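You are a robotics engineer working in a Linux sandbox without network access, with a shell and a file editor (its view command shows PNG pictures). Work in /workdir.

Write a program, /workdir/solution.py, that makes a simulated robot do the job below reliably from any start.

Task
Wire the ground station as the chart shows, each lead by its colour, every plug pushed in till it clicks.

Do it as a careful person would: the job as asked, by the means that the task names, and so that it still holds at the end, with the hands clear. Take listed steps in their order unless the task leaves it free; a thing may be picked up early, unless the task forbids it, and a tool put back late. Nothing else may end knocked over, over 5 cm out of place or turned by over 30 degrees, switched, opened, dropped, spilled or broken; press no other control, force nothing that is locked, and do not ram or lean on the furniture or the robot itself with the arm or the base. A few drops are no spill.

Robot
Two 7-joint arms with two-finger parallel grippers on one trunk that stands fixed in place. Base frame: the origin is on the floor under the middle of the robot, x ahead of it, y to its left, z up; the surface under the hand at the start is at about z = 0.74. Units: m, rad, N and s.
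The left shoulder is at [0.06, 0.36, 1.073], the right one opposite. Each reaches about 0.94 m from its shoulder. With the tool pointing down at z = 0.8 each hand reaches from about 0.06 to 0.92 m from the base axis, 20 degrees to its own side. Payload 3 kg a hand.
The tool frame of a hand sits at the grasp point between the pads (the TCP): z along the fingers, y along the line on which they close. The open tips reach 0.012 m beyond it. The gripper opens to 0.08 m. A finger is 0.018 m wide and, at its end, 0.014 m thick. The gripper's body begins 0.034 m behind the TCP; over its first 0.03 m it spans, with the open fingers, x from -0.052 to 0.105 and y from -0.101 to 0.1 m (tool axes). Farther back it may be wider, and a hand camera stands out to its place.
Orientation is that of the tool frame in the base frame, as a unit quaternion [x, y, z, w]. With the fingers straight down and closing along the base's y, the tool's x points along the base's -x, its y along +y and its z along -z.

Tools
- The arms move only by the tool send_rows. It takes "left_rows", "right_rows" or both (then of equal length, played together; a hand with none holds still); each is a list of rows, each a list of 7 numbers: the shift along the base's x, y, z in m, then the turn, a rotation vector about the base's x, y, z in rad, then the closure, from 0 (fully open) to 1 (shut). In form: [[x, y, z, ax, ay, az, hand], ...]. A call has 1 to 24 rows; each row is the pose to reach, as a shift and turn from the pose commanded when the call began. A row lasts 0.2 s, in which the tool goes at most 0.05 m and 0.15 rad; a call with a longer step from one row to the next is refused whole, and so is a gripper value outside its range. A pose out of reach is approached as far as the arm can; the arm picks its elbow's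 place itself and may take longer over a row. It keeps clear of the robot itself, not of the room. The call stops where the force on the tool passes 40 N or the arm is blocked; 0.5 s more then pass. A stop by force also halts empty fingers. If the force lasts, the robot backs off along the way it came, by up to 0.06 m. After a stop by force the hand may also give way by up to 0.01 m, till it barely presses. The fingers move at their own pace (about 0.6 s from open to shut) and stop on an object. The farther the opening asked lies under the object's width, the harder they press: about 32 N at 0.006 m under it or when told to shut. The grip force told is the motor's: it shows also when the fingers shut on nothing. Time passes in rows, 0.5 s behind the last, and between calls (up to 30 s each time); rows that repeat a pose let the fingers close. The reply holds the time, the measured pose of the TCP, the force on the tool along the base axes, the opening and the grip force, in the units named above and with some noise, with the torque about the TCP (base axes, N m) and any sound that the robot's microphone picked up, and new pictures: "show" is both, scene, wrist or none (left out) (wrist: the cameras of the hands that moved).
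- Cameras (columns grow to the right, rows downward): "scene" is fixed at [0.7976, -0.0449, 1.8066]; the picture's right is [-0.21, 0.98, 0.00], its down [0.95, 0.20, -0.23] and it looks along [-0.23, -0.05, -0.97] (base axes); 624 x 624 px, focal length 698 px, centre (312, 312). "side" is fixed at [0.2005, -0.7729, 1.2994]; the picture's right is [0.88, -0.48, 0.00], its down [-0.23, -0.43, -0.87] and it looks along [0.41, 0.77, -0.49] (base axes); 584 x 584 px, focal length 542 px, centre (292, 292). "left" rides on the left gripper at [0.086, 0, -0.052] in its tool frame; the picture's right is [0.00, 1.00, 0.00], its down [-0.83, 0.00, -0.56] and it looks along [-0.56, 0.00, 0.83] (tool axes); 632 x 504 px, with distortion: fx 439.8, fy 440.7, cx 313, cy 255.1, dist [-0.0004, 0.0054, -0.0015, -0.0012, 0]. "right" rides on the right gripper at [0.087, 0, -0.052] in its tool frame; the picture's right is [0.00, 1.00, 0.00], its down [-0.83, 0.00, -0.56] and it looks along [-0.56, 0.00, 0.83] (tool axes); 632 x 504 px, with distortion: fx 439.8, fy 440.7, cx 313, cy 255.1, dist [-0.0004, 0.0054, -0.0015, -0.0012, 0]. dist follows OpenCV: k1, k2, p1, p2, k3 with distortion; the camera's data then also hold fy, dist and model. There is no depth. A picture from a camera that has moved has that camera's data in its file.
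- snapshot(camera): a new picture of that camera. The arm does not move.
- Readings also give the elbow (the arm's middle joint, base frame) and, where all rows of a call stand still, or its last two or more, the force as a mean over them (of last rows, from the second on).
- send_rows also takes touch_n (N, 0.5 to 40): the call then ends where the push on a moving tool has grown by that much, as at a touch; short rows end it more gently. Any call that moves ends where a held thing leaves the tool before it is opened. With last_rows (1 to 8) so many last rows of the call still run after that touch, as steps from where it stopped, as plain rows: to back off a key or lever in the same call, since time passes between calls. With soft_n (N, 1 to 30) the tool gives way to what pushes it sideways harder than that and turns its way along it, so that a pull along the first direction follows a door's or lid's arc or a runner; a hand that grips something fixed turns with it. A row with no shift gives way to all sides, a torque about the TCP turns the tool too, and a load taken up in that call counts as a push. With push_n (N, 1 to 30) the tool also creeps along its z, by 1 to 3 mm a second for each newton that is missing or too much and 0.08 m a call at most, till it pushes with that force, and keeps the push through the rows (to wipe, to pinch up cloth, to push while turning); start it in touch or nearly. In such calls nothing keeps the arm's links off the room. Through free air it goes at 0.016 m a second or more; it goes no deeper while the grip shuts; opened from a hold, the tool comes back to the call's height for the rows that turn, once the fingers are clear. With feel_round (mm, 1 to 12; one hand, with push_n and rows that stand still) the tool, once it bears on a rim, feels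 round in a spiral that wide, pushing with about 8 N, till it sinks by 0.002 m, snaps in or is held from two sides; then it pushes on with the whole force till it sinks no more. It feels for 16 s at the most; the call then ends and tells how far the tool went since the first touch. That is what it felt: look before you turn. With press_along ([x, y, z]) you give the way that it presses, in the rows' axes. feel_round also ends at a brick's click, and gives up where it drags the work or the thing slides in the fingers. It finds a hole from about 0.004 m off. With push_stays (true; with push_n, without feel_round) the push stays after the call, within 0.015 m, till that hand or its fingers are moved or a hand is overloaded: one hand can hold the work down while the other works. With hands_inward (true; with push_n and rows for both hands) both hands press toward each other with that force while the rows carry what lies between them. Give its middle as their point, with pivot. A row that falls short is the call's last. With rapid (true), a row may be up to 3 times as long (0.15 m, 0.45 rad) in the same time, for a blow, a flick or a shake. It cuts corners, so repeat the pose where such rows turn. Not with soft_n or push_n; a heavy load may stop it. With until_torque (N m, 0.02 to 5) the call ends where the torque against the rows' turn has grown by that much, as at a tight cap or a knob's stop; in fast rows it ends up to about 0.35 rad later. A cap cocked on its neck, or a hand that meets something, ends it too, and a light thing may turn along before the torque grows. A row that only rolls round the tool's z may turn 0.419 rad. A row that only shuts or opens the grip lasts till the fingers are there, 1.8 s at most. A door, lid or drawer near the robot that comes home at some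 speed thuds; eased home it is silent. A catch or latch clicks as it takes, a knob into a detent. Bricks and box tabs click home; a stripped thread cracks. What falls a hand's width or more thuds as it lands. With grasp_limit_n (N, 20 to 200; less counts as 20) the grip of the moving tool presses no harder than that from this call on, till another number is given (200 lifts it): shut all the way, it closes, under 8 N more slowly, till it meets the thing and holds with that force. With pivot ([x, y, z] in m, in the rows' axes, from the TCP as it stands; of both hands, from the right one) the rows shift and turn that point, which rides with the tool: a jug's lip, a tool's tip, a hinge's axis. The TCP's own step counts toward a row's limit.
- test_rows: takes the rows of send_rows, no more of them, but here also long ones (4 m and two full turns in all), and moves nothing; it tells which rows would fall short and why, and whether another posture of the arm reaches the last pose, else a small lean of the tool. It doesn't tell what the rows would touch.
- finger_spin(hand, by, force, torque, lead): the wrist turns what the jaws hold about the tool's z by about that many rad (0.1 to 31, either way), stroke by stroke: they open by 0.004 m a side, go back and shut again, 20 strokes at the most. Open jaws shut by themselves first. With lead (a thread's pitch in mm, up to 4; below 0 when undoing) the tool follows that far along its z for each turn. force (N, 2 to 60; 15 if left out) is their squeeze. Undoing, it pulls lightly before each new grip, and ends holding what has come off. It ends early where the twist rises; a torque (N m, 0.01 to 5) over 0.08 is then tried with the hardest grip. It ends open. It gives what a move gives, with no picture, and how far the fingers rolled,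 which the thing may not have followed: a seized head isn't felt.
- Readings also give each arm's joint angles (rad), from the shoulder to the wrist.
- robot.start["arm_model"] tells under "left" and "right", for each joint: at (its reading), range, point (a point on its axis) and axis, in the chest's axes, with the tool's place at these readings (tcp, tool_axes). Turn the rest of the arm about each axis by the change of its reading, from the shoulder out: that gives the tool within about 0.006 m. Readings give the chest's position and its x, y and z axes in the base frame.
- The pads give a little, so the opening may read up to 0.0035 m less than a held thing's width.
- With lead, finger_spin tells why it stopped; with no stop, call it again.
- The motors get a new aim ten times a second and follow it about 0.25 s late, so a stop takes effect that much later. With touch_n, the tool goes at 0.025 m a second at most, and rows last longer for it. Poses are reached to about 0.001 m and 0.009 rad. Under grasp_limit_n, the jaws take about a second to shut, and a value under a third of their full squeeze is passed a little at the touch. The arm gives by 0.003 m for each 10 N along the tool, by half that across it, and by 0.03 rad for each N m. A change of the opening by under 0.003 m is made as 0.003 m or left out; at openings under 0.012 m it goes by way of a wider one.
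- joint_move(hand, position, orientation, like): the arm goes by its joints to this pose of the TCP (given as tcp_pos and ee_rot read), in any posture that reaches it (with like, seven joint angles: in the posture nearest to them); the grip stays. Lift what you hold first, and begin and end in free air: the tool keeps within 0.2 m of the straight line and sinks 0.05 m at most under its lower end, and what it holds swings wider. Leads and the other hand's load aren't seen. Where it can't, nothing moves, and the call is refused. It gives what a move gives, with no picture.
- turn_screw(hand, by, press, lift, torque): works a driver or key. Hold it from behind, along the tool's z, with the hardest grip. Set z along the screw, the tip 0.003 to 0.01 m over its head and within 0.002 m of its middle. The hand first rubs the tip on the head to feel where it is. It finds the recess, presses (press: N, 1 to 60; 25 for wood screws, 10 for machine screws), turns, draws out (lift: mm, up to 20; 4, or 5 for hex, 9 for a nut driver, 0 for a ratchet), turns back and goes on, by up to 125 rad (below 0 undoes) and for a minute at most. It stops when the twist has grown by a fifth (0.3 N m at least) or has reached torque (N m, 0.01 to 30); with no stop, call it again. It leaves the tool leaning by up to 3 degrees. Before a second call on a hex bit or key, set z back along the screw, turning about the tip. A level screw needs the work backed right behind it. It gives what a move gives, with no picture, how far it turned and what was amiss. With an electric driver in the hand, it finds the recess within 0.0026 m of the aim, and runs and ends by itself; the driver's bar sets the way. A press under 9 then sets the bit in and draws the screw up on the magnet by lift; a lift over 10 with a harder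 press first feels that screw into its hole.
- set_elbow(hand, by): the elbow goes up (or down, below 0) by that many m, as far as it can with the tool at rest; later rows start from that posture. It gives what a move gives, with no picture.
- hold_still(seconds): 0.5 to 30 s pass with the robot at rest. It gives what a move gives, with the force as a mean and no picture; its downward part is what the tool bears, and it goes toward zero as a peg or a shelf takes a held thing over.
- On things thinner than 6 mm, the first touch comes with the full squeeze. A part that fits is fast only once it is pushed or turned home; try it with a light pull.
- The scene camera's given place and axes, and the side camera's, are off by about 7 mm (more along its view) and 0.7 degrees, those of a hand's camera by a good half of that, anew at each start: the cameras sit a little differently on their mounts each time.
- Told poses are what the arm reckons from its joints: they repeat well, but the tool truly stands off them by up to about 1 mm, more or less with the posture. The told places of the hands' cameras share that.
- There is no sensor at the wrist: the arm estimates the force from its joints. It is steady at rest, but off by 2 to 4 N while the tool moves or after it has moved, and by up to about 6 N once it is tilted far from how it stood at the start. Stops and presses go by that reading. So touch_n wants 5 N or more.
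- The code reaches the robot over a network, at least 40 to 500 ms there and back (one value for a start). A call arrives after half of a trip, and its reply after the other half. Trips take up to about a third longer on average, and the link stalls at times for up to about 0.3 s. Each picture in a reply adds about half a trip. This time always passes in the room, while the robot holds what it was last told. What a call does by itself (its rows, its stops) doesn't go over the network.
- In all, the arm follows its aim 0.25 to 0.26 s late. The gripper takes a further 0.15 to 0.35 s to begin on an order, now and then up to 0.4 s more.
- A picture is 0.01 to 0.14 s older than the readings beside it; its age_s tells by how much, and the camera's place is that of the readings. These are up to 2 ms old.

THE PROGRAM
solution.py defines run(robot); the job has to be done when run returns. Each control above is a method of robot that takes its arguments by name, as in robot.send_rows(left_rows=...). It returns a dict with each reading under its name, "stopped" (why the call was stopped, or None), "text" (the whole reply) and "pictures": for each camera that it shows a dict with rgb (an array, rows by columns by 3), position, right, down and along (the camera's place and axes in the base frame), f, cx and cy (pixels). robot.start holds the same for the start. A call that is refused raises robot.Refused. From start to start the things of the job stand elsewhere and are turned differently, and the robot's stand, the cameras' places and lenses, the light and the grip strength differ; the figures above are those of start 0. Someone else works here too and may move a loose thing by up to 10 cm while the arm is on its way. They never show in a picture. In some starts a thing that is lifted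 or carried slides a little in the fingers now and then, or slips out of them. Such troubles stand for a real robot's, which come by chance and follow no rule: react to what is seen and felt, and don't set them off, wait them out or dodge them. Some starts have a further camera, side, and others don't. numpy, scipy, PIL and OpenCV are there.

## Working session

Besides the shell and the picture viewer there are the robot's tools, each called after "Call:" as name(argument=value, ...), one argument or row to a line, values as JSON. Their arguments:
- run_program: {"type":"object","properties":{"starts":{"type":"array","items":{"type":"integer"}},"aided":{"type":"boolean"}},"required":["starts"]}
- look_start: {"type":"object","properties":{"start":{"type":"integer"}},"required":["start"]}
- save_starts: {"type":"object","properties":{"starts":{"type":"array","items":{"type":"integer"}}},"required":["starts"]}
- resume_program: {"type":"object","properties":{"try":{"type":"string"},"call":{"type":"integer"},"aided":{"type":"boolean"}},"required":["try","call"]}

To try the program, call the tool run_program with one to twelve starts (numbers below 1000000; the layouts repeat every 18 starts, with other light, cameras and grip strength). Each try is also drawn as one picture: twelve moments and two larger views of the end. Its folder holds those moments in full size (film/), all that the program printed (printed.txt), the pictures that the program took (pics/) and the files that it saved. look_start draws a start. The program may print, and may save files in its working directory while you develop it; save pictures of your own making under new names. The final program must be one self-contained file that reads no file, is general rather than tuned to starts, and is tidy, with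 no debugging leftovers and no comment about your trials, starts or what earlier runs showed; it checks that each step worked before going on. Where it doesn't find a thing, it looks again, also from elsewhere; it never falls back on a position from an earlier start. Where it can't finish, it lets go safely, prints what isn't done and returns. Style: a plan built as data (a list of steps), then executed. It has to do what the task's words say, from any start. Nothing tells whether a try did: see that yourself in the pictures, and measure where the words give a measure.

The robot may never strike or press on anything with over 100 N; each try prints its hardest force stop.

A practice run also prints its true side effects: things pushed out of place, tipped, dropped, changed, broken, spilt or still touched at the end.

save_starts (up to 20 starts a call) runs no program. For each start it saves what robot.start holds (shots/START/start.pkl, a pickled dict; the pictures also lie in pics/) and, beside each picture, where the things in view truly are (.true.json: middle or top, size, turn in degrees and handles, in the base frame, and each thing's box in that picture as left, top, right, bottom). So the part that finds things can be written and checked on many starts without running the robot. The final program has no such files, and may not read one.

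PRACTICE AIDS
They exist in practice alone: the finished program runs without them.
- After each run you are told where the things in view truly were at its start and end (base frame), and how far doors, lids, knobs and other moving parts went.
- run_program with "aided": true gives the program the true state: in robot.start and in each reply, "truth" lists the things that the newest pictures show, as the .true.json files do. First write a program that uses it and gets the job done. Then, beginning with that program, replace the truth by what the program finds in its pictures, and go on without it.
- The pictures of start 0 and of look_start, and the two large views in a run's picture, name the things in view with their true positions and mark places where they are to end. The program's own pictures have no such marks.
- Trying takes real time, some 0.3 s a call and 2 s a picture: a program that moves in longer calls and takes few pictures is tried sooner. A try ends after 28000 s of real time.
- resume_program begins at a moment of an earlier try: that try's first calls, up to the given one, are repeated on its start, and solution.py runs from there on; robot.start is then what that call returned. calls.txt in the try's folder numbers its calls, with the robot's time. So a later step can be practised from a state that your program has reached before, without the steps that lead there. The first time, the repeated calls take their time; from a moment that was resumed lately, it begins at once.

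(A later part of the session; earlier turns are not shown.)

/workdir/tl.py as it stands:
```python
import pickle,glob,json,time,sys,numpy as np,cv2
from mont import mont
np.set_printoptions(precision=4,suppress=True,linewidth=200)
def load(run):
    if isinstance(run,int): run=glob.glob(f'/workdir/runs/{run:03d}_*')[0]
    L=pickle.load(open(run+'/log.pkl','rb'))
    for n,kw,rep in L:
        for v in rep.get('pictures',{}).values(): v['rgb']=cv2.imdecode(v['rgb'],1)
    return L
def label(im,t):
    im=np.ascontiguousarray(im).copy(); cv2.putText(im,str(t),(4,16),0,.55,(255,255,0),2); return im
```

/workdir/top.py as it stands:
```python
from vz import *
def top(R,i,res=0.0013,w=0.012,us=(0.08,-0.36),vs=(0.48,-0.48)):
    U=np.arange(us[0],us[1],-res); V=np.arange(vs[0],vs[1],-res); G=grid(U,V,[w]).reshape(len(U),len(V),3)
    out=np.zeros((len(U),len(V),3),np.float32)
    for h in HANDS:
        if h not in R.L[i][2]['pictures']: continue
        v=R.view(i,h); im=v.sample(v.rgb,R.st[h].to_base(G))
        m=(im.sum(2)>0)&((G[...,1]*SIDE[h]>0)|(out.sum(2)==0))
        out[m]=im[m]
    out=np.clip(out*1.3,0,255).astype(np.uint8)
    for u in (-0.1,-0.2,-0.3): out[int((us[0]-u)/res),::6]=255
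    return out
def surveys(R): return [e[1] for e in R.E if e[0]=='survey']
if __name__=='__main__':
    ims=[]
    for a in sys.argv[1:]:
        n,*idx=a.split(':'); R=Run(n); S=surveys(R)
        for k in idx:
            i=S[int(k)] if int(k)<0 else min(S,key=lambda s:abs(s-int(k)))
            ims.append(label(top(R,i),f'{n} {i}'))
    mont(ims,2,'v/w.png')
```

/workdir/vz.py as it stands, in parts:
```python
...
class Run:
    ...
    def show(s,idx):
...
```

View /workdir/v/w.png

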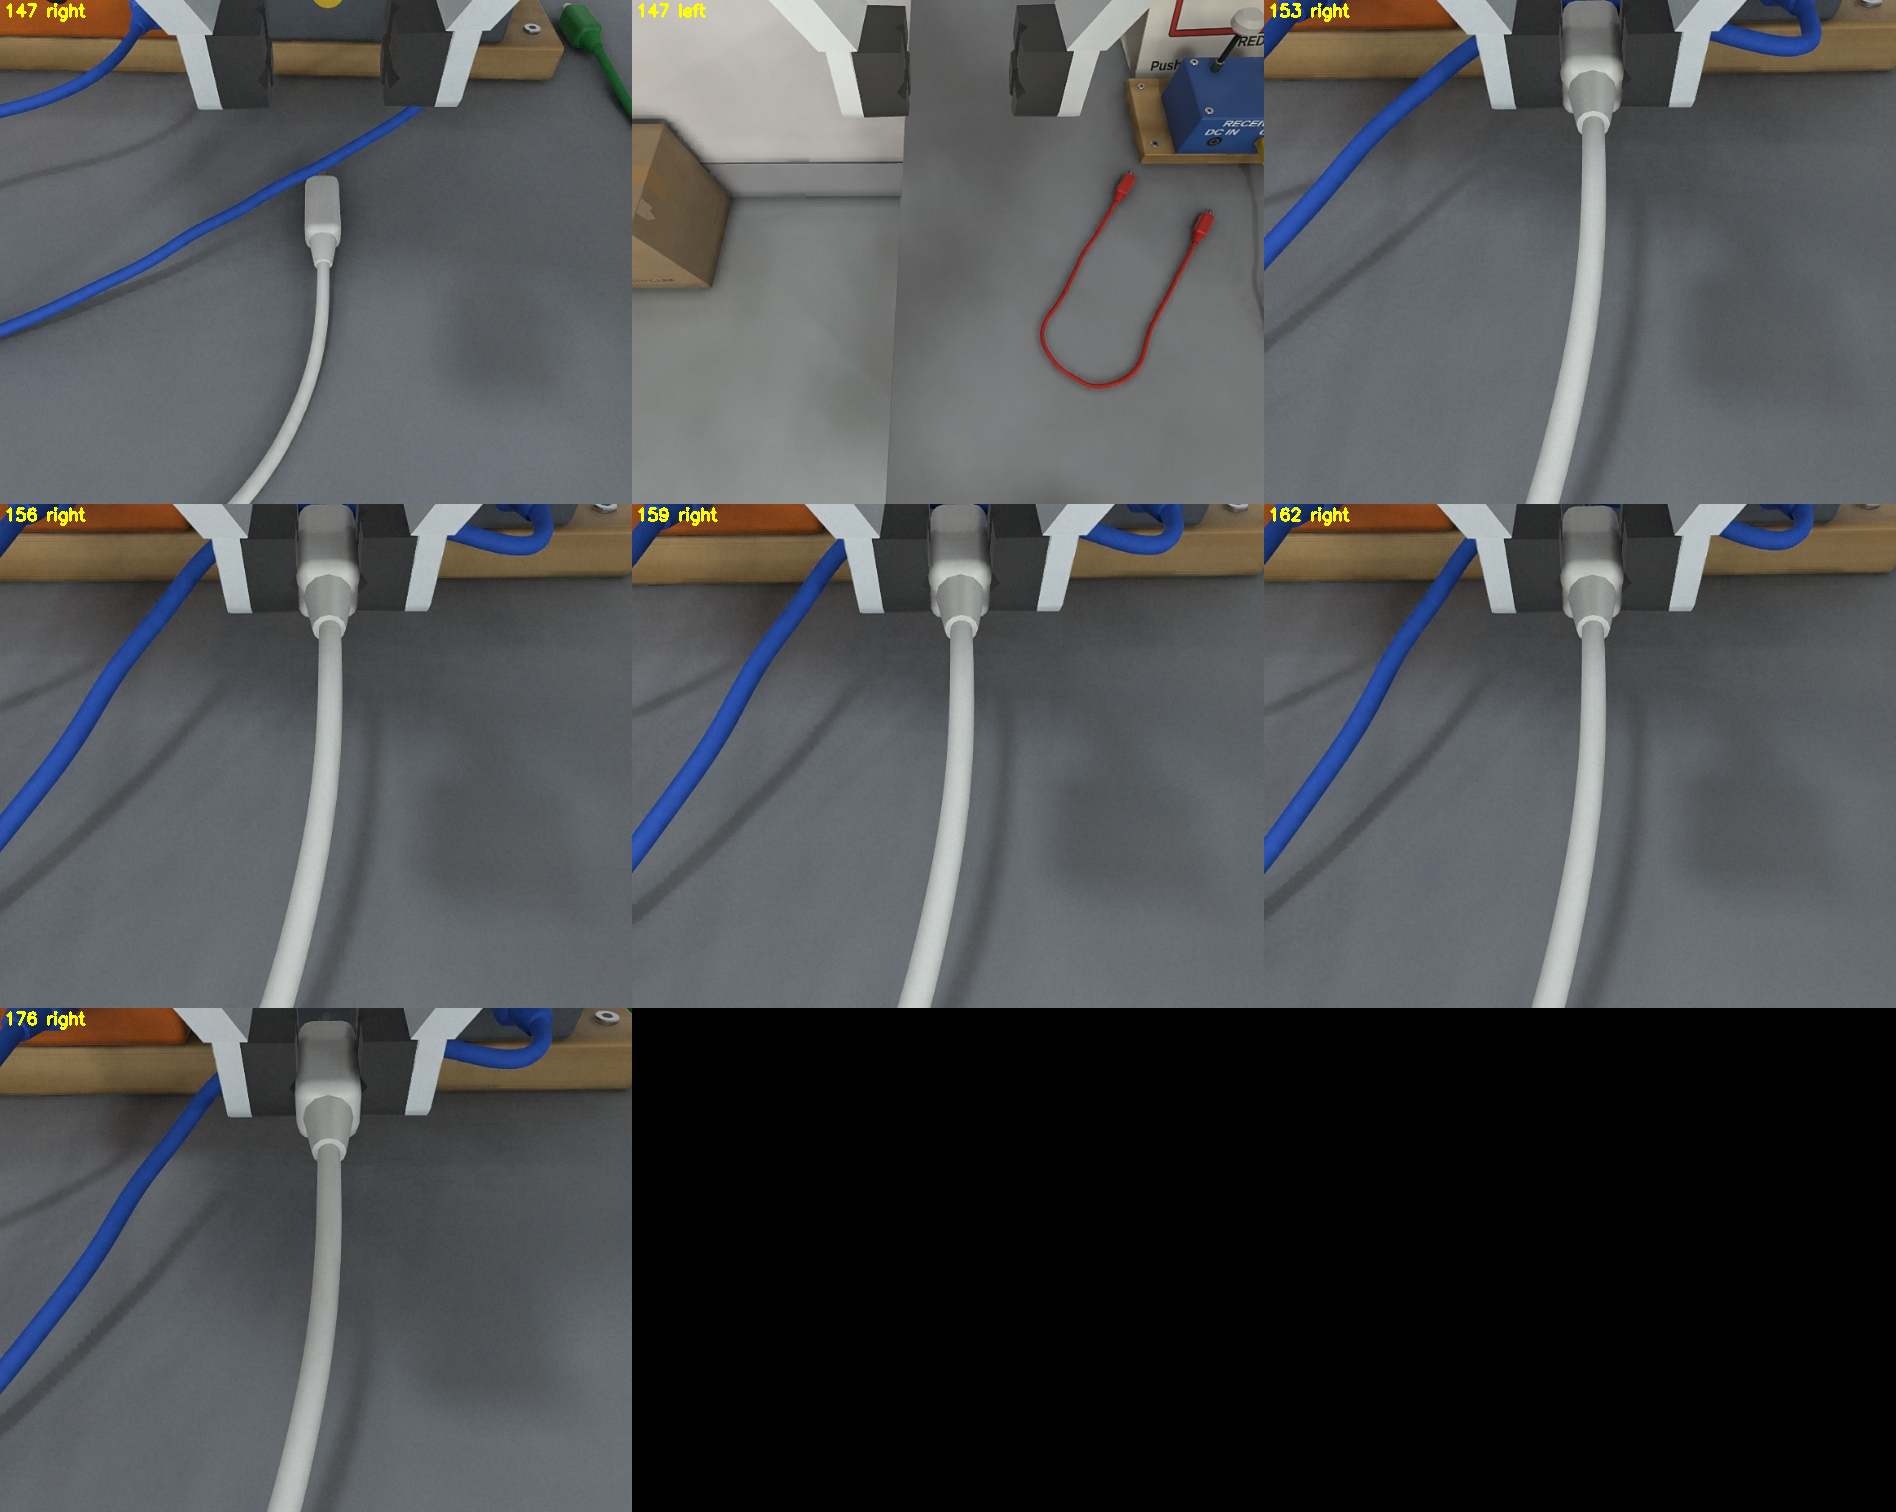

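```bash
cd /workdir && python3 top.py 018_start114:7:60:100:146:183:-1 && python3 -c "
from vz import *
R=Run('018_start114')
R.show(range(351,362))
" | cut -c1-260; ls runs/018_start114
```

```text
351 send_rows {'right_rows': 5, 'left_rows': 5} 1113.5  
     left [-218.1  542.2  360.2] [  0.1 -10. ] last row [0.  0.  0.  0.  0.  0.  0.7] F [-0.5, 0.4, 0.4] w 0.0238 q [0.202, -0.471, -0.48, 2.388, -0.257, 1.36, -0.134]
     right [-18.7 -33.8 119.9] [-0.   2.7] last row [ 0.0001 -0.068  -0.02    0.      0.      0.      0.7   ] F [-0.4, 1.3, 0.6] w 0.0238 q [0.607, 0.515, -0.14, 1.951, 0.079, 0.639, 0.426]
352 send_rows {'right_rows': 5} 1115.7  
     right [-18.9 -33.9  79.8] [-0.   2.7] last row [ 0.    0.   -0.04  0.    0.    0.    1.  ] F [-0.5, 0.3, 1.4] w 0.0 q [0.597, 0.595, -0.126, 1.943, 0.089, 0.567, 0.421]
353 send_rows {'touch_n': 10, 'right_rows': 4} 1117.6  
     right [-18.8 -33.9  61.8] [-0.   2.7] last row [ 0.      0.     -0.0175  0.      0.      0.      1.    ] F [-1.0, -0.1, 0.8] w 0.0 q [0.592, 0.632, -0.119, 1.934, 0.094, 0.539, 0.417]
354 send_rows {'right_rows': 3} 1119.5  
     right [-18.8 -33.8  61.9] [-0.   2.7] last row [0.  0.  0.  0.  0.  0.  0.7] F [-0.9, 0.0, 0.7] w 0.0239 q [0.592, 0.632, -0.12, 1.934, 0.094, 0.539, 0.417]
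355 send_rows {'touch_n': 7, 'right_rows': 6} 1121.6  
     right [-18.4 -33.8  50.2] [-0.   2.7] last row [ 0.     0.    -0.012  0.     0.     0.     0.7  ] F [-0.7, 1.4, 2.2] w 0.0239 q [0.588, 0.658, -0.115, 1.925, 0.096, 0.52, 0.415]
356 send_rows {'right_rows': 3} 1123.5  
     right [-18.5 -33.7  50.3] [-0.   2.7] last row [0. 0. 0. 0. 0. 0. 1.] F [-1.1, 2.0, 2.3] w 0.0117 q [0.588, 0.658, -0.115, 1.925, 0.096, 0.52, 0.415]
357 send_rows {'push_n': 24.0, 'press_along': [0.9999991142939468, 0.001330943771069832, 0.0], 'right_rows': 10} 1126.3  
     right [-18.2 -33.4  50.2] [0.1 2.2] last row [0. 0. 0. 0. 0. 0. 1.] F [-24.0, -1.6, 8.7] w 0.0117 q [0.586, 0.663, -0.113, 1.913, 0.096, 0.539, 0.414]
358 send_rows {'push_n': 2.0, 'press_along': [0.9999991142939468, 0.001330943771069832, 0.0], 'right_rows': 10} 1129.1  
     right [-18.3 -33.4  50. ] [-0.   2.7] last row [0. 0. 0. 0. 0. 0. 1.] F [-3.7, 2.0, 3.2] w 0.0117 q [0.586, 0.66, -0.113, 1.922, 0.096, 0.524, 0.415]
359 send_rows {'right_rows': 3} 1130.8  
     right [-17.4 -33.8  50. ] [-0.   2.7] last row [0.  0.  0.  0.  0.  0.  0.7] F [-0.5, 1.7, 2.1] w 0.0238 q [0.586, 0.661, -0.113, 1.92, 0.096, 0.524, 0.414]
360 send_rows {'touch_n': 8, 'right_rows': 4} 1133.0  
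     right [-17.9 -33.9  79.8] [0.1 2.5] last row [ 0.    0.    0.03 -0.   -0.   -0.    0.7 ] F [-0.4, 2.6, 0.2] w 0.0238 q [0.592, 0.597, -0.122, 1.937, 0.086, 0.572, 0.421]
361 send_rows {'right_rows': 3} 1134.4  
     right [-18.2 -33.9 140.3] [0.1 2.7] last row [0.   0.   0.06 0.   0.   0.   0.7 ] F [0.4, 1.3, -0.8] w 0.0238 q [0.602, 0.476, -0.134, 1.95, 0.063, 0.679, 0.433]
calls.txt
events.pkl
film
film.png
log.pkl
pics
printed.txt
solution.py
trace.txt
```

View /workdir/v/w.png

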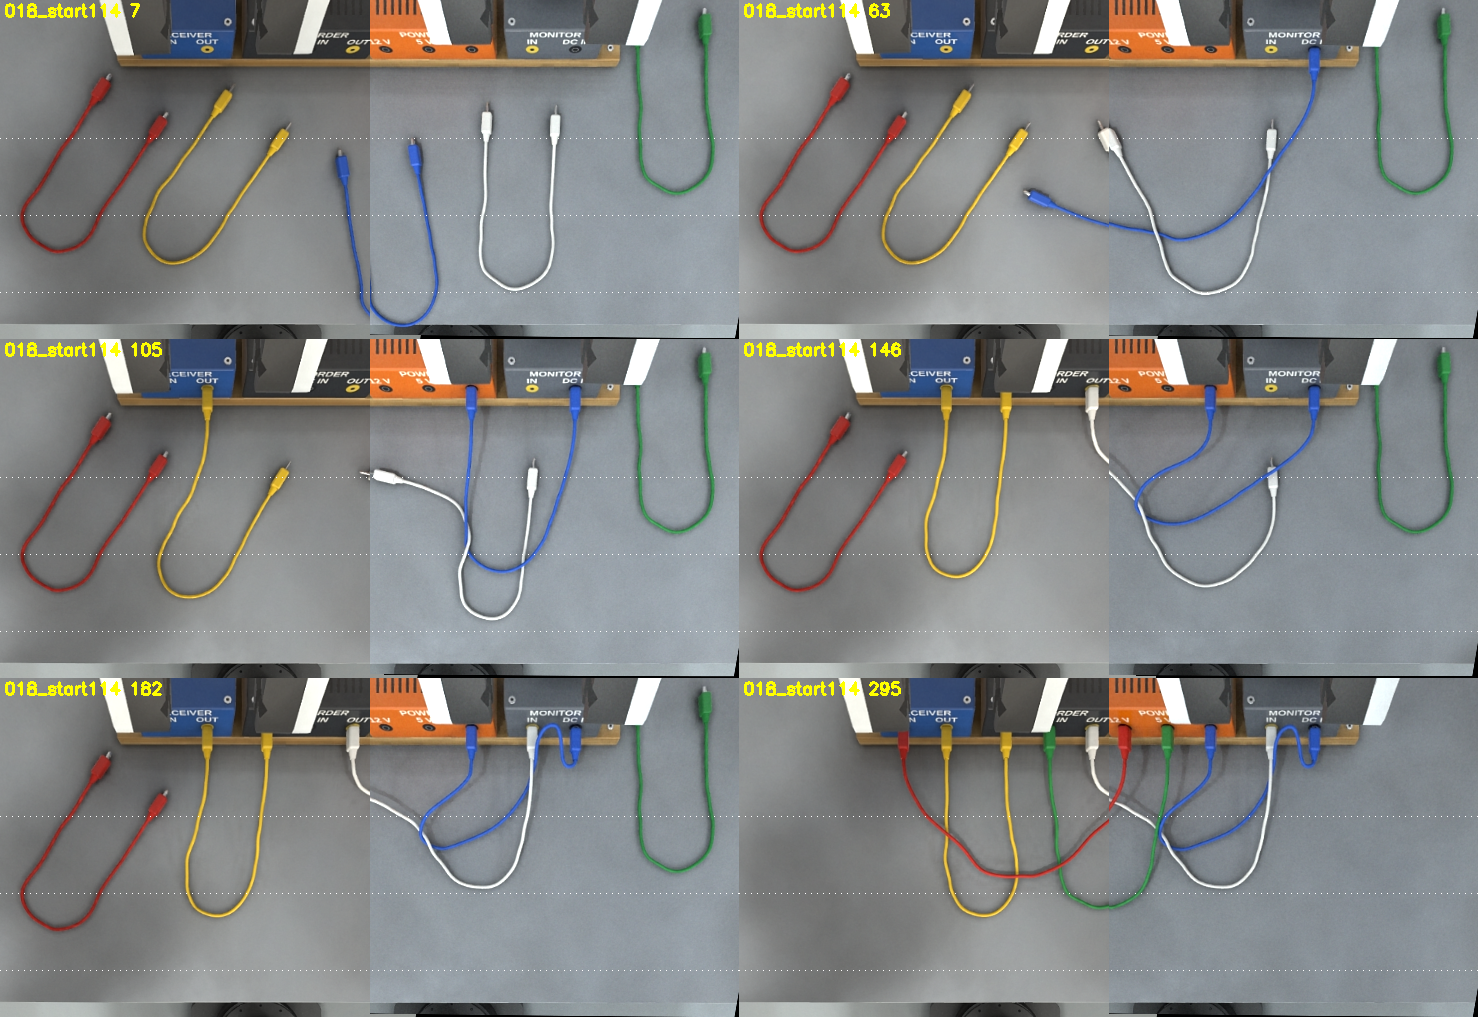

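```bash
cd /workdir && cat src/e_leads.py src/f_raised.py src/g_grips.py
```

```text
# ---------------------------------------------------------------- leads

class Sight:
    """A view, with the pixels that each lead takes up and those where no loose lead could be seen."""

    def __init__(self, view, station, filled):
        self.view, self.station, self.found = view, station, {}
        image = view.balanced()
        hsv = cv2.cvtColor(image, cv2.COLOR_RGB2HSV)
        pixels = np.stack(np.meshgrid(*map(np.arange, image.shape[1::-1])), -1)
        spots = station.to_local(view.on_level(pixels, station.origin[2]))[..., :2]
        seated = [place(seat(station, socket), 1.25 * part) for socket in filled for part in PLUG_PARTS[:2]]
        self.hidden = (view.fingers(margin=2) | ((spots < TABLE[0]) | (spots > TABLE[1])).any(axis=2)
                       | view.station(station) | view.cover(seated, margin=1))
        self.masks = {colour: half_level(np.ptp(image, axis=2) * hue_mask(hsv, hue, span, 0.3), 0.07, 0.5)
                      for colour, (hue, span) in HUES.items()}
        level, pale = image.min(axis=2), hsv[..., 1] < 0.22
        table = backdrop(level, pale & ~self.hidden & ~view.fingers(margin=10))
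        self.masks["white"] = half_level((level / table - 1) * pale, 0.18, 0.3)
        self.leads = np.any(list(self.masks.values()), axis=0) & ~self.hidden
        self.pieces = {colour: stretches(mask & ~self.hidden) for colour, mask in self.masks.items()}

    def plugs(self, colour):
        if colour not in self.found:
            self.found[colour] = find_plugs(self, colour, self.station)
        return self.found[colour]

    def crossings(self, upper, lower):
        """The pixels at which one lead cuts another in two."""
        over = cv2.dilate((self.pieces[upper] > 0).astype(np.uint8), np.ones((9, 9), np.uint8))
        touching = self.pieces[lower] * over
        stubs = [np.argwhere(touching == number)[:, ::-1] for number in np.unique(touching) if number]
        for one, other in itertools.combinations(stubs, 2):
            gaps = distance_matrix(one, other)
            i, j = np.unravel_index(gaps.argmin(), gaps.shape)
            if gaps[i, j] < 45 and read(over, np.linspace(one[i], other[j], 12)).mean() > 0.9:
                yield (one[i] + other[j]) / 2

    def evidence(self, colour):
        """Per pixel: 1 where this lead shows, -1 where the bare table does, else 0."""
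        return np.where(self.hidden, 0, np.where(self.masks[colour], 1, self.leads - 1.0)).astype(np.float32)


def stretches(mask):
    """A picture in which each sizeable part of a mask has a number of its own, and the rest is 0."""
    _, labels, stats, _ = cv2.connectedComponentsWithStats(mask.astype(np.uint8))
    return np.where(stats[labels, cv2.CC_STAT_AREA] > 40, labels, 0)


def backdrop(level, usable):
    """The usual level around each pixel, from the usable pixels alone."""
    small, weight = level[::4, ::4], usable[::4, ::4].astype(np.float32) + 1e-4
    filling = cv2.GaussianBlur(small * weight, (0, 0), 10) / cv2.GaussianBlur(weight, (0, 0), 10)
    median = cv2.medianBlur(np.clip(255 * np.where(weight > 0.5, small, filling), 1, 255).astype(np.uint8), 41)
    return cv2.resize(median.astype(np.float32) / 255, level.shape[::-1])


def half_level(strength, least, share):
    """The pixels of a blurred patch that reach about half of its strength."""
    strength = strength.astype(np.float32)
    return (strength > least) & (strength > share * cv2.dilate(strength, np.ones((7, 7), np.uint8)))


def place(plug, points):
    """Base coordinates of points on a plug, whose pose is (x, y, z, yaw, pitch) with the pin up for pitch > 0."""
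    return np.asarray(points) @ Rotation.from_euler("ZY", [plug[3], -plug[4]]).as_matrix().T + plug[:3]


def plug_parts():
    """The body, the boot and the cable's first stretch, each as the points that span it."""
    rounding, turns = 0.0025, np.arange(16) * np.pi / 8
    a, b = grid(turns[:5], turns[:5]).T
    corner = (np.array([PLUG_HALF_LENGTH, PLUG_HALF_WIDTH, PLUG_HALF_WIDTH])
              + rounding * (np.column_stack([np.sin(a), np.cos(a) * np.cos(b), np.cos(a) * np.sin(b)]) - 1))
    body = (corner * grid(*[[-1, 1]] * 3)[:, None]).reshape(-1, 3)

    def ring(x, radius):
        return np.column_stack([np.full(16, x), radius * np.cos(turns), radius * np.sin(turns)])

    return (body, np.vstack([ring(-PLUG_HALF_LENGTH, 0.0047), ring(BOOT_END, 0.0031)]),
            np.vstack([ring(BOOT_END, CABLE_RADIUS), ring(BOOT_END - 0.012, CABLE_RADIUS)]))


PLUG_PARTS = plug_parts()


def plug_outline(view, plug):
    """The points of body and boot that make the plug's outline in a view."""
    solids = [place(plug, part) for part in PLUG_PARTS]
    outline = []
    for index, count in enumerate((90, 60)):
        pixels = view.project(solids[index]).astype(np.float32)
        loop = cv2.convexHull(pixels, returnPoints=False)[:, 0]
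        loop = np.append(loop, loop[0])
        run = np.append(0, np.cumsum(np.linalg.norm(np.diff(pixels[loop], axis=0), axis=1)))
        points = np.column_stack([np.interp(np.linspace(0, run[-1], count), run, coordinate)
                                  for coordinate in PLUG_PARTS[index][loop].T])
        inner = view.sample(view.cover(solids[:index] + solids[index + 1:]), place(plug, points))
        outline.append(points[inner < 0.5])
    return np.vstack(outline)


def fit_plug(sight, colour, guess, spread):
    """The plug's pose near a guess, and the share of its outline that the picture bears out."""
    view, own = sight.view, sight.masks[colour].astype(np.uint8)
    depth = cv2.distanceTransform(own, cv2.DIST_L2, 5) - cv2.distanceTransform(1 - own, cv2.DIST_L2, 5) + 0.5 - own
    depth = cv2.GaussianBlur(depth.astype(np.float32), (0, 0), 0.8)
    doubtful = cv2.dilate((sight.leads & (own == 0)).astype(np.uint8), np.ones((5, 5), np.uint8))
    millimetre = 0.001 * view.focal[0] / np.linalg.norm(guess[:3] - view.position)
    # The sixth unknown is the width that blur adds to the outline.
    steps = np.diag(np.append(np.array([0.0003, 0.0003, 0.0003, 0.02, 0.02]) / spread, 1.0))
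    change = np.zeros(6)

    def misses(change):
        return view.sample(depth, place(guess + spread * change[:5], points), outside=-20) - 0.3 * change[5]

    def residuals(change):
        miss = misses(change) / (0.5 + tolerance * millimetre)
        return np.append(0.8 * np.sign(miss) * np.sqrt(np.log1p(miss ** 2)), change)

    def slopes(change):
        return np.column_stack([(residuals(change + step) - residuals(change - step)) / (2 * step.max())
                                for step in steps])

    for tolerance in (1.5, 0.6, 0.2):
        plug = guess + spread * change[:5]
        outline = plug_outline(view, plug)
        points = outline[view.sample(doubtful, place(plug, outline), outside=1) == 0]
        if len(points) < 20:
            return plug, 0.0
        change = least_squares(residuals, change, slopes, max_nfev=10).x
    close = np.abs(misses(change)) < 0.8 + 0.3 * millimetre
    return guess + spread * change[:5], close.sum() / (0.5 * (len(points) + len(outline)))


# How far a plug is likely to be from a first guess: flat on the table, and propped up by a cable.
LYING = np.array([0.01, 0.01, 0.001, 0.3, 0.04])
PROPPED = np.array([0.015, 0.015, 0.015, 0.3, 0.3])
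# Points on a plug and around it, with what it counts for that they show its colour.
PLUG_PATTERN = ((grid(np.linspace(-0.010, 0.010, 6), [-0.0045, -0.003, 0.003, 0.0045], [0.0]), 1.0),
                (grid(np.linspace(-0.042, -0.016, 10), [0.0], [-0.001]), 0.5),
                (grid(np.linspace(-0.012, 0.012, 6), [-0.0125, 0.0125], [0.0]), -0.4),
                (grid(np.linspace(-0.040, -0.022, 5), [-0.008, 0.008], [0.0]), -0.3),
                (grid(np.linspace(0.021, 0.033, 4), [-0.005, -0.002, 0.002, 0.005], [0.0]), -0.4))


def find_plugs(sight, colour, station):
    """The loose plugs of a colour in a sight, each with a measure of how sure it is."""
    view, evidence = sight.view, sight.evidence(colour)
    own = np.maximum(evidence, 0)
    spots = grid(*[np.arange(*ends, 0.002) for ends in TABLE.T], [PLUG_HALF_WIDTH])
    spots = station.to_base(spots[(spots[:, 0] < -PLUG_HALF_WIDTH) | (np.abs(spots[:, 1]) > STATION_BOXES[0, 1, 1])])
    spots = spots[view.sample(evidence, spots, outside=-1) > -0.5]
    if len(spots):
        spots = spots[view.sample(own, spots[:, None] + grid(*[[-0.004, 0, 0.004]] * 2, [0])).mean(axis=1) > 0.4]
    if not len(spots):
        return []
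    yaws = deg(np.arange(-180, 180, 10))
    scores = np.zeros((len(spots), len(yaws)))
    for points, weight in PLUG_PATTERN:
        turned = np.array([place(np.array([0, 0, 0, yaw, 0]), points) for yaw in yaws])
        scores += weight * view.sample(evidence if weight > 0 else 2 * own, spots[:, None, None] + turned).mean(axis=2)
    found = []
    while scores.max() > 0.6 and len(found) < 5:
        spot, yaw = np.unravel_index(scores.argmax(), scores.shape)
        plug, seen = fit_plug(sight, colour, np.array([*spots[spot], yaws[yaw], 0.0]), LYING)
        found.append((plug, seen * scores.max() / 1.5))
        for along in (0.004, -0.006, -0.016):
            scores[np.linalg.norm(spots - place(plug, [along, 0, 0]), axis=1) < 0.009] = -1
        scores[np.linalg.norm(spots - spots[spot], axis=1) < 0.006] = -1
    return distinct([(plug, sure) for plug, sure in found if sure > 0.3])


def distinct(found):
    """The surest of each group of findings that lie in one place, the surest first."""
    kept = []
    for plug, sure in sorted(found, key=lambda finding: -finding[1]):
        if all(np.linalg.norm(plug[:2] - other[:2]) > 0.011 for other, _ in kept):
            kept.append((plug, sure))
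    return kept


class Scene:
    """What several sights show of the leads. Where they differ, the first is believed."""

    def __init__(self, sights, station):
        self.sights, self.station = sights, station

    def plugs(self, colour):
        return distinct([finding for sight in self.sights for finding in sight.plugs(colour)])

    def course(self, colour):
        """Points along a lead, as (u, v)."""
        points = [sight.view.on_level(np.argwhere(sight.pieces[colour])[:, ::-1], self.station.origin[2] + 0.003)
                  for sight in self.sights]
        return np.unique(np.round(self.station.to_local(np.vstack(points))[:, :2] / 0.006), axis=0) * 0.006

    def crossings(self, upper, lower):
        """The places where one lead lies on another, as (u, v)."""
        return [self.station.to_local(sight.view.on_level(pixel, self.station.origin[2] + 0.005))[:2]
                for sight in self.sights for pixel in sight.crossings(upper, lower)]

    def tail(self, colour, plug):
        """The cable behind a plug, for as far as it can be followed, as poses that face the plug."""
        images = [(sight.view, sight.evidence(colour), sight.hidden) for sight in self.sights[::-1]]
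        stride, bends = 0.008, grid(np.linspace(-0.3, 0.3, 9), np.linspace(-0.16, 0.16, 9))
        poses = [np.array([*place(plug, [BOOT_END, 0, 0])[:2], self.station.origin[2] + 0.003, plug[3], 0.0])]
        while len(poses) < 26:
            yaws = poses[-1][3] + bends[:, :1] + bends[:, 1:] * np.arange(8)
            ways = np.stack([np.cos(yaws), np.sin(yaws), 0 * yaws], -1)
            line = poses[-1][:3] - stride / 2 * np.cumsum(ways, axis=1)
            points = line + np.array([-0.0012, 0, 0.0012])[:, None, None, None] * np.cross(UP, ways)
            support = np.zeros(points.shape[:-1])
            for view, evidence, hidden in images:
                support = np.where(view.sample(hidden, points, outside=1) > 0, support, view.sample(evidence, points))
            score = support.mean(axis=0) @ np.linspace(1.5, 0.5, 8) / 8 - np.abs(bends) @ [0.3, 0.6]
            best = score.argmax()
            if score[best] < -0.15:
                break
            poses.append(np.array([*line[best, 1], yaws[best, 2], 0.0]))
        return poses[1:]

    def clutter(self, colour, plug, tail):
        """A test that tells of points whether every sight has a lead there, other than this plug and its tail."""
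        stretch = grid([-0.006, 0.010], [-0.003, 0.003], [-0.002, 0.005])
        own = [place(plug, 1.1 * part) for part in PLUG_PARTS] + [place(pose, stretch) for pose in tail]
        images = []
        for sight in self.sights:
            others = sight.leads & ~(sight.view.cover(own, margin=3) & sight.masks[colour])
            others = cv2.morphologyEx(others.astype(np.uint8), cv2.MORPH_OPEN, np.ones((2, 2), np.uint8))
            images.append((sight.view, np.where(sight.hidden, 0.5, cv2.dilate(others, np.ones((3, 3), np.uint8)))
                           .astype(np.float32)))

        def taken(points):
            seen = np.array([view.sample(image, points, outside=0.5) for view, image in images])
            return (seen.min(axis=0) > 0.45) & (seen.max(axis=0) > 0.55)

        return taken


# ---------------------------------------------------------------- plugs off the table

# How far a plug is likely to be from where it is expected, in the fingers and in a socket.
HELD = np.array([0.002, 0.0007, 0.002, 0.04, 0.1])
SEATED = np.array([0.002, 0.0015, 0.0, 0.04, 0.0])
WELL_SEEN = 0.045


def slopes_of(image, blur):
    """An image's rise along its columns and rows."""
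    return np.stack(np.gradient(cv2.GaussianBlur(image.astype(np.float32), (0, 0), blur))[::-1], -1)


def plug_edges(view, plug):
    """Points on a plug's edges as seen from behind, each with the way to its brighter side in the picture."""
    points = [plug_outline(view, plug)]
    shape = view.cover([place(plug, part) for part in PLUG_PARTS[:2]])
    ways = [view.sample(slopes_of(shape, 2), place(plug, points[0]))]
    # The boot's side is darker than the faces that look backward at its two ends.
    for ring, outward in ((PLUG_PARTS[1][:9], 1), (PLUG_PARTS[1][16:25], -1)):
        points.append(np.column_stack([np.interp(np.linspace(0.5, 7.5, 22), range(9), axis) for axis in ring.T]))
        pixels = view.project(place(plug, points[-1]))
        across = np.gradient(pixels, axis=0)[:, ::-1] * [1, -1]
        ways.append(outward * across * np.sign(((pixels - pixels[[0, -1]].mean(axis=0)) * across).sum(axis=1))[:, None])
    ways = np.vstack(ways)
    return np.vstack(points), ways / np.maximum(np.linalg.norm(ways, axis=1), 1e-9)[:, None]


def fit_raised_plug(view, colour, guess, spread):
    """The pose of a plug that is held or stands in a socket, and how well the picture's edges bear it out."""
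    image = view.balanced()
    if colour == "white":
        strength = image.min(axis=2)
    else:
        hue, span = HUES[colour]
        strength = np.ptp(image, axis=2) * hue_mask(cv2.cvtColor(image, cv2.COLOR_RGB2HSV), hue, span + 8, 0.15)
    scale = cv2.GaussianBlur(cv2.dilate(strength, np.ones((15, 15), np.uint8)), (0, 0), 4)[..., None] + 0.05
    coarse, fine = (blur * slopes_of(strength, blur) / scale for blur in (2.0, 1.0))

    def pose(change):
        return np.array([*place(guess, spread[:3] * change[:3]), *(guess + spread * change)[3:]])

    def doubt(change):
        return 0.0012 * np.log1p(change ** 2).sum(axis=-1)

    def misfit(change, points, ways):
        return doubt(change) - (view.sample(fine, place(pose(change), points)) * ways).sum(axis=1).mean()

    starts = []
    shifts = grid(np.arange(-5, 5.1), [-1, 0, 1], np.arange(-5, 5.1, 0.5) if spread[2] else [0], [0], [0])
    for turn in np.outer(np.arange(-5, 5.1, 0.5), np.eye(5)[spread.argmax()]):
        changes, turned = shifts + turn, pose(turn)
        points, ways = plug_edges(view, turned)
        moved = place(turned, points) + place(guess, spread[:3] * changes[:, None, :3]) - guess[:3]
        scores = (view.sample(coarse, moved) * ways).sum(axis=2).mean(axis=1) - doubt(changes)
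        starts.append((scores.max(), changes[scores.argmax()]))
    fits = []
    for _, change in sorted(starts, key=lambda start: -start[0])[:3]:
        for _ in range(2):
            fit = minimize(misfit, change, plug_edges(view, pose(change)), "Nelder-Mead",
                           options={"initial_simplex": change + 0.3 * np.eye(6, 5, -1), "xatol": 0.01})
            change = fit.x
        fits.append(fit)
    best = min(fits, key=lambda fit: fit.fun)
    return pose(best.x), doubt(best.x) - best.fun


# ---------------------------------------------------------------- reach, room and grips

# The hand in its tool frame: the nearly shut fingers and their roots, the body, the flange and the camera.
HAND_SKIN = np.vstack([box_skin([-0.009, -0.030, -0.008], [0.009, 0.030, 0.012]),
                       box_skin([-0.011, -0.046, -0.036], [0.011, 0.046, -0.016]),
                       box_skin([-0.022, -0.101, -0.050], [0.022, 0.101, -0.035]),
                       box_skin([-0.032, -0.104, -0.100], [0.032, 0.104, -0.050]),
                       box_skin([-0.052, -0.045, -0.130], [0.045, 0.045, -0.043], 0.009),
                       box_skin([0.062, -0.022, -0.085], [0.106, 0.022, -0.034])])
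FINGER_TIP = 0.012
GRIP_OPENING = 0.024
SHOULDERS = {hand: np.array([0.06, 0.36 * SIDE[hand], 1.073]) for hand in HANDS}
LONGEST_STRETCH, TIGHTEST_FOLD = 0.70, 0.32
PARKED = {hand: np.array([0.42, 0.50 * SIDE[hand], 1.10, 0.0, deg(-10)]) for hand in HANDS}

# `offset` is how far behind the middle of the plug's body the lead is held. The shut fingers come down at `entry`,
# which lies beside `pose` where a raised cable has to be pushed away first. A direct grip can go on to the socket.
Grip = namedtuple("Grip", "cost hand plug offset pose entry opening direct crowded")


def turn_for(hand, yaw):
    """The same heading, as the yaw that suits a hand's wrist."""
    return wrap(yaw + SIDE[hand] * deg(30)) - SIDE[hand] * deg(30)


def strain(hand, pose):
    """A cost for how far a pose stretches or folds the arm; infinite if it is out of reach."""
    wrist = pose[:3] - 0.207 * tool_axes(*pose[3:])[:, 2] - SHOULDERS[hand]
    radius, outward = np.hypot(*wrist[:2]), SIDE[hand] * pose[1]
    stretch = np.hypot(radius - 0.088, wrist[2])
    twist = SIDE[hand] * (pose[3] - np.arctan2(wrist[1], wrist[0]))
    if stretch > LONGEST_STRETCH or not deg(-195) < twist < deg(97) or outward < -0.22:
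        return np.inf
    return 3 * max(stretch - 0.6, 0) + 40 * max(TIGHTEST_FOLD - radius, 0) + max(0.1 - outward, 0)


def parking_strain(station, hand):
    """The strain of taking a plug that lies at each parking spot."""
    return np.array([strain(hand, station.pose(u, v, 0.015, 0, deg(3))) for u, v, _ in PARKING])


def clearance(station, boxes, pose):
    """The gap between the hand and the nearest of these boxes."""
    points = station.to_local(HAND_SKIN @ tool_axes(*pose[3:]).T + pose[:3])
    points = points[points[:, 0] > boxes[:, 0, 0].min() - 0.01, None]
    return np.maximum(boxes[:, 0] - points, points - boxes[:, 1]).max(axis=2).min(initial=0.01)


def obstacles(filled):
    """The station's boxes, with those of the plugs in these sockets and of their cables' stiff beginnings."""
    return np.array([*STATION_BOXES, *[[[-length, socket.v - half, 0.0], [0.0, socket.v + half, SOCKET_HEIGHT + half]]
                                       for socket in filled for length, half in ((0.040, 0.006), (0.056, 0.002))]])


def seat(station, socket, depth=0.0):
    """A plug's pose on a socket's axis: home, or this far short of that."""
    return station.pose(-PLUG_HALF_LENGTH - depth, socket.v, SOCKET_HEIGHT)


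def raised(pose, height):
    return pose + [0, 0, height, 0, 0]


def moved(pose, forward, left=0.0):
    """A pose shifted along and across its own heading."""
    return pose + [*(forward * heading(pose[3]) + left * heading(pose[3] + np.pi / 2)), 0, 0]


def grip_poses(station, plug, tail):
    """Ways to take a lead by a plug or its tail, as (cost, offset, hand pose, opening, whether it faces the pin)."""
    floor = station.origin[2]
    on_body = max(floor, plug[2] - PLUG_HALF_WIDTH - 0.004), ((0.0025, 0.0), (0.0055, 0.3)), (0, 18, -18), GRIP_OPENING
    on_tail = floor, ((0.0008, 0.0),), (0, 18, -18, 36, -36), 0.016
    places = [(cost, offset, moved(plug, -offset), *on_body)
              for offset, cost in ((0.002, 0), (0.007, 0.2), (0.012, 0.6))]
    places += [(2.6 + 0.08 * index, 0.032 + 0.008 * index, tail[index], *on_tail) for index in range(1, len(tail) - 1)]
    for cost, offset, spot, level, heights, skews, opening in places:
        for (tip, tip_cost), skew, pitch, flip in itertools.product(heights, deg(skews), deg([3, 11]), (0, np.pi)):
            z = level + tip + FINGER_TIP * np.cos(pitch) + 0.009 * np.sin(pitch)
            pose = np.array([*spot[:2], z, wrap(spot[3] + skew + flip), pitch])
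            yield (cost + tip_cost + 2.3 * (abs(skew) + pitch), offset, pose, opening + 0.016 * abs(np.tan(skew)),
                   offset < PLUG_HALF_LENGTH and not flip)


def straddles(grip, plugs):
    """Whether one of these plugs would be under or between the open fingers."""
    body = grid(np.linspace(-0.020, PLUG_HALF_LENGTH, 8), [-0.005, 0.005], [0.0])
    room = [0.010, grip.opening / 2 + 0.015, np.inf]
    return any((np.abs(Frame(grip.pose[:3], grip.pose[3]).to_local(place(plug, body))) < room).all(axis=1).any()
               for plug in plugs)


def crowding(taken, station, grip):
    """Poses to come down at, each with a cost for other cables that would get between the fingers or under them."""
    floor, half = station.origin[2], grip.opening / 2
    tip = grip.pose[2] - FINGER_TIP - floor
    hover = max(grip.plug[2] - floor, PLUG_HALF_WIDTH) + 0.0095 if grip.offset < 0.045 else 0.009
    along = np.linspace(-0.011, 0.011, 8)

    def share(at, across, heights):
        points = Frame(np.array([*at[:2], floor]), at[3]).to_base(grid(along, across, heights))
        return taken(points.reshape(-1, len(heights), 3)).any(axis=1).mean()

    between = np.linspace(-half - 0.001, half + 0.001, 10)
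    under = np.outer([-1, 1], half + np.linspace(0.002, 0.015, 5)).ravel()
    low = (30 * share(grip.pose, between, [tip + 0.003, hover - 0.002])
           + (40 if tip < 0.004 else 6) * share(grip.pose, under, [max(tip + 0.002, 0.0028)]))
    for aside in (0.0, 0.010, -0.010, 0.020, -0.020, 0.028, -0.028):
        entry = raised(moved(grip.pose, 0, aside), hover - tip)
        high = 20 * share(entry, np.linspace(-0.016, 0.016, 12), np.arange(hover + 0.002, 0.046, 0.004))
        yield low + high + 25 * abs(aside), entry


def held_plug(grip, pose):
    """Where a plug that was taken by its body is, with the hand at this pose, if it hasn't slipped."""
    hand = np.array([*pose[:4], pose[4] - grip.pose[4] + grip.plug[4]])
    return np.array([*place(hand, [grip.offset, 0, grip.plug[2] - grip.pose[2]]), *hand[3:]])


def hand_pose_for(pose, plug, goal):
    """The hand pose that brings a held plug to a level goal. A slight tilt stays, with the pin's tip on line."""
    turned = pose + [0, 0, 0, wrap(goal[3] - pose[3]), -np.sign(plug[4]) * max(abs(plug[4]) - deg(1), 0)]
    tip = [PLUG_HALF_LENGTH + 0.012, 0, 0]
    held = (place(plug, tip) - pose[:3]) @ tool_axes(*pose[3:])
    turned[:3] = place(goal, tip) - tool_axes(*turned[3:]) @ held
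    return turned
```

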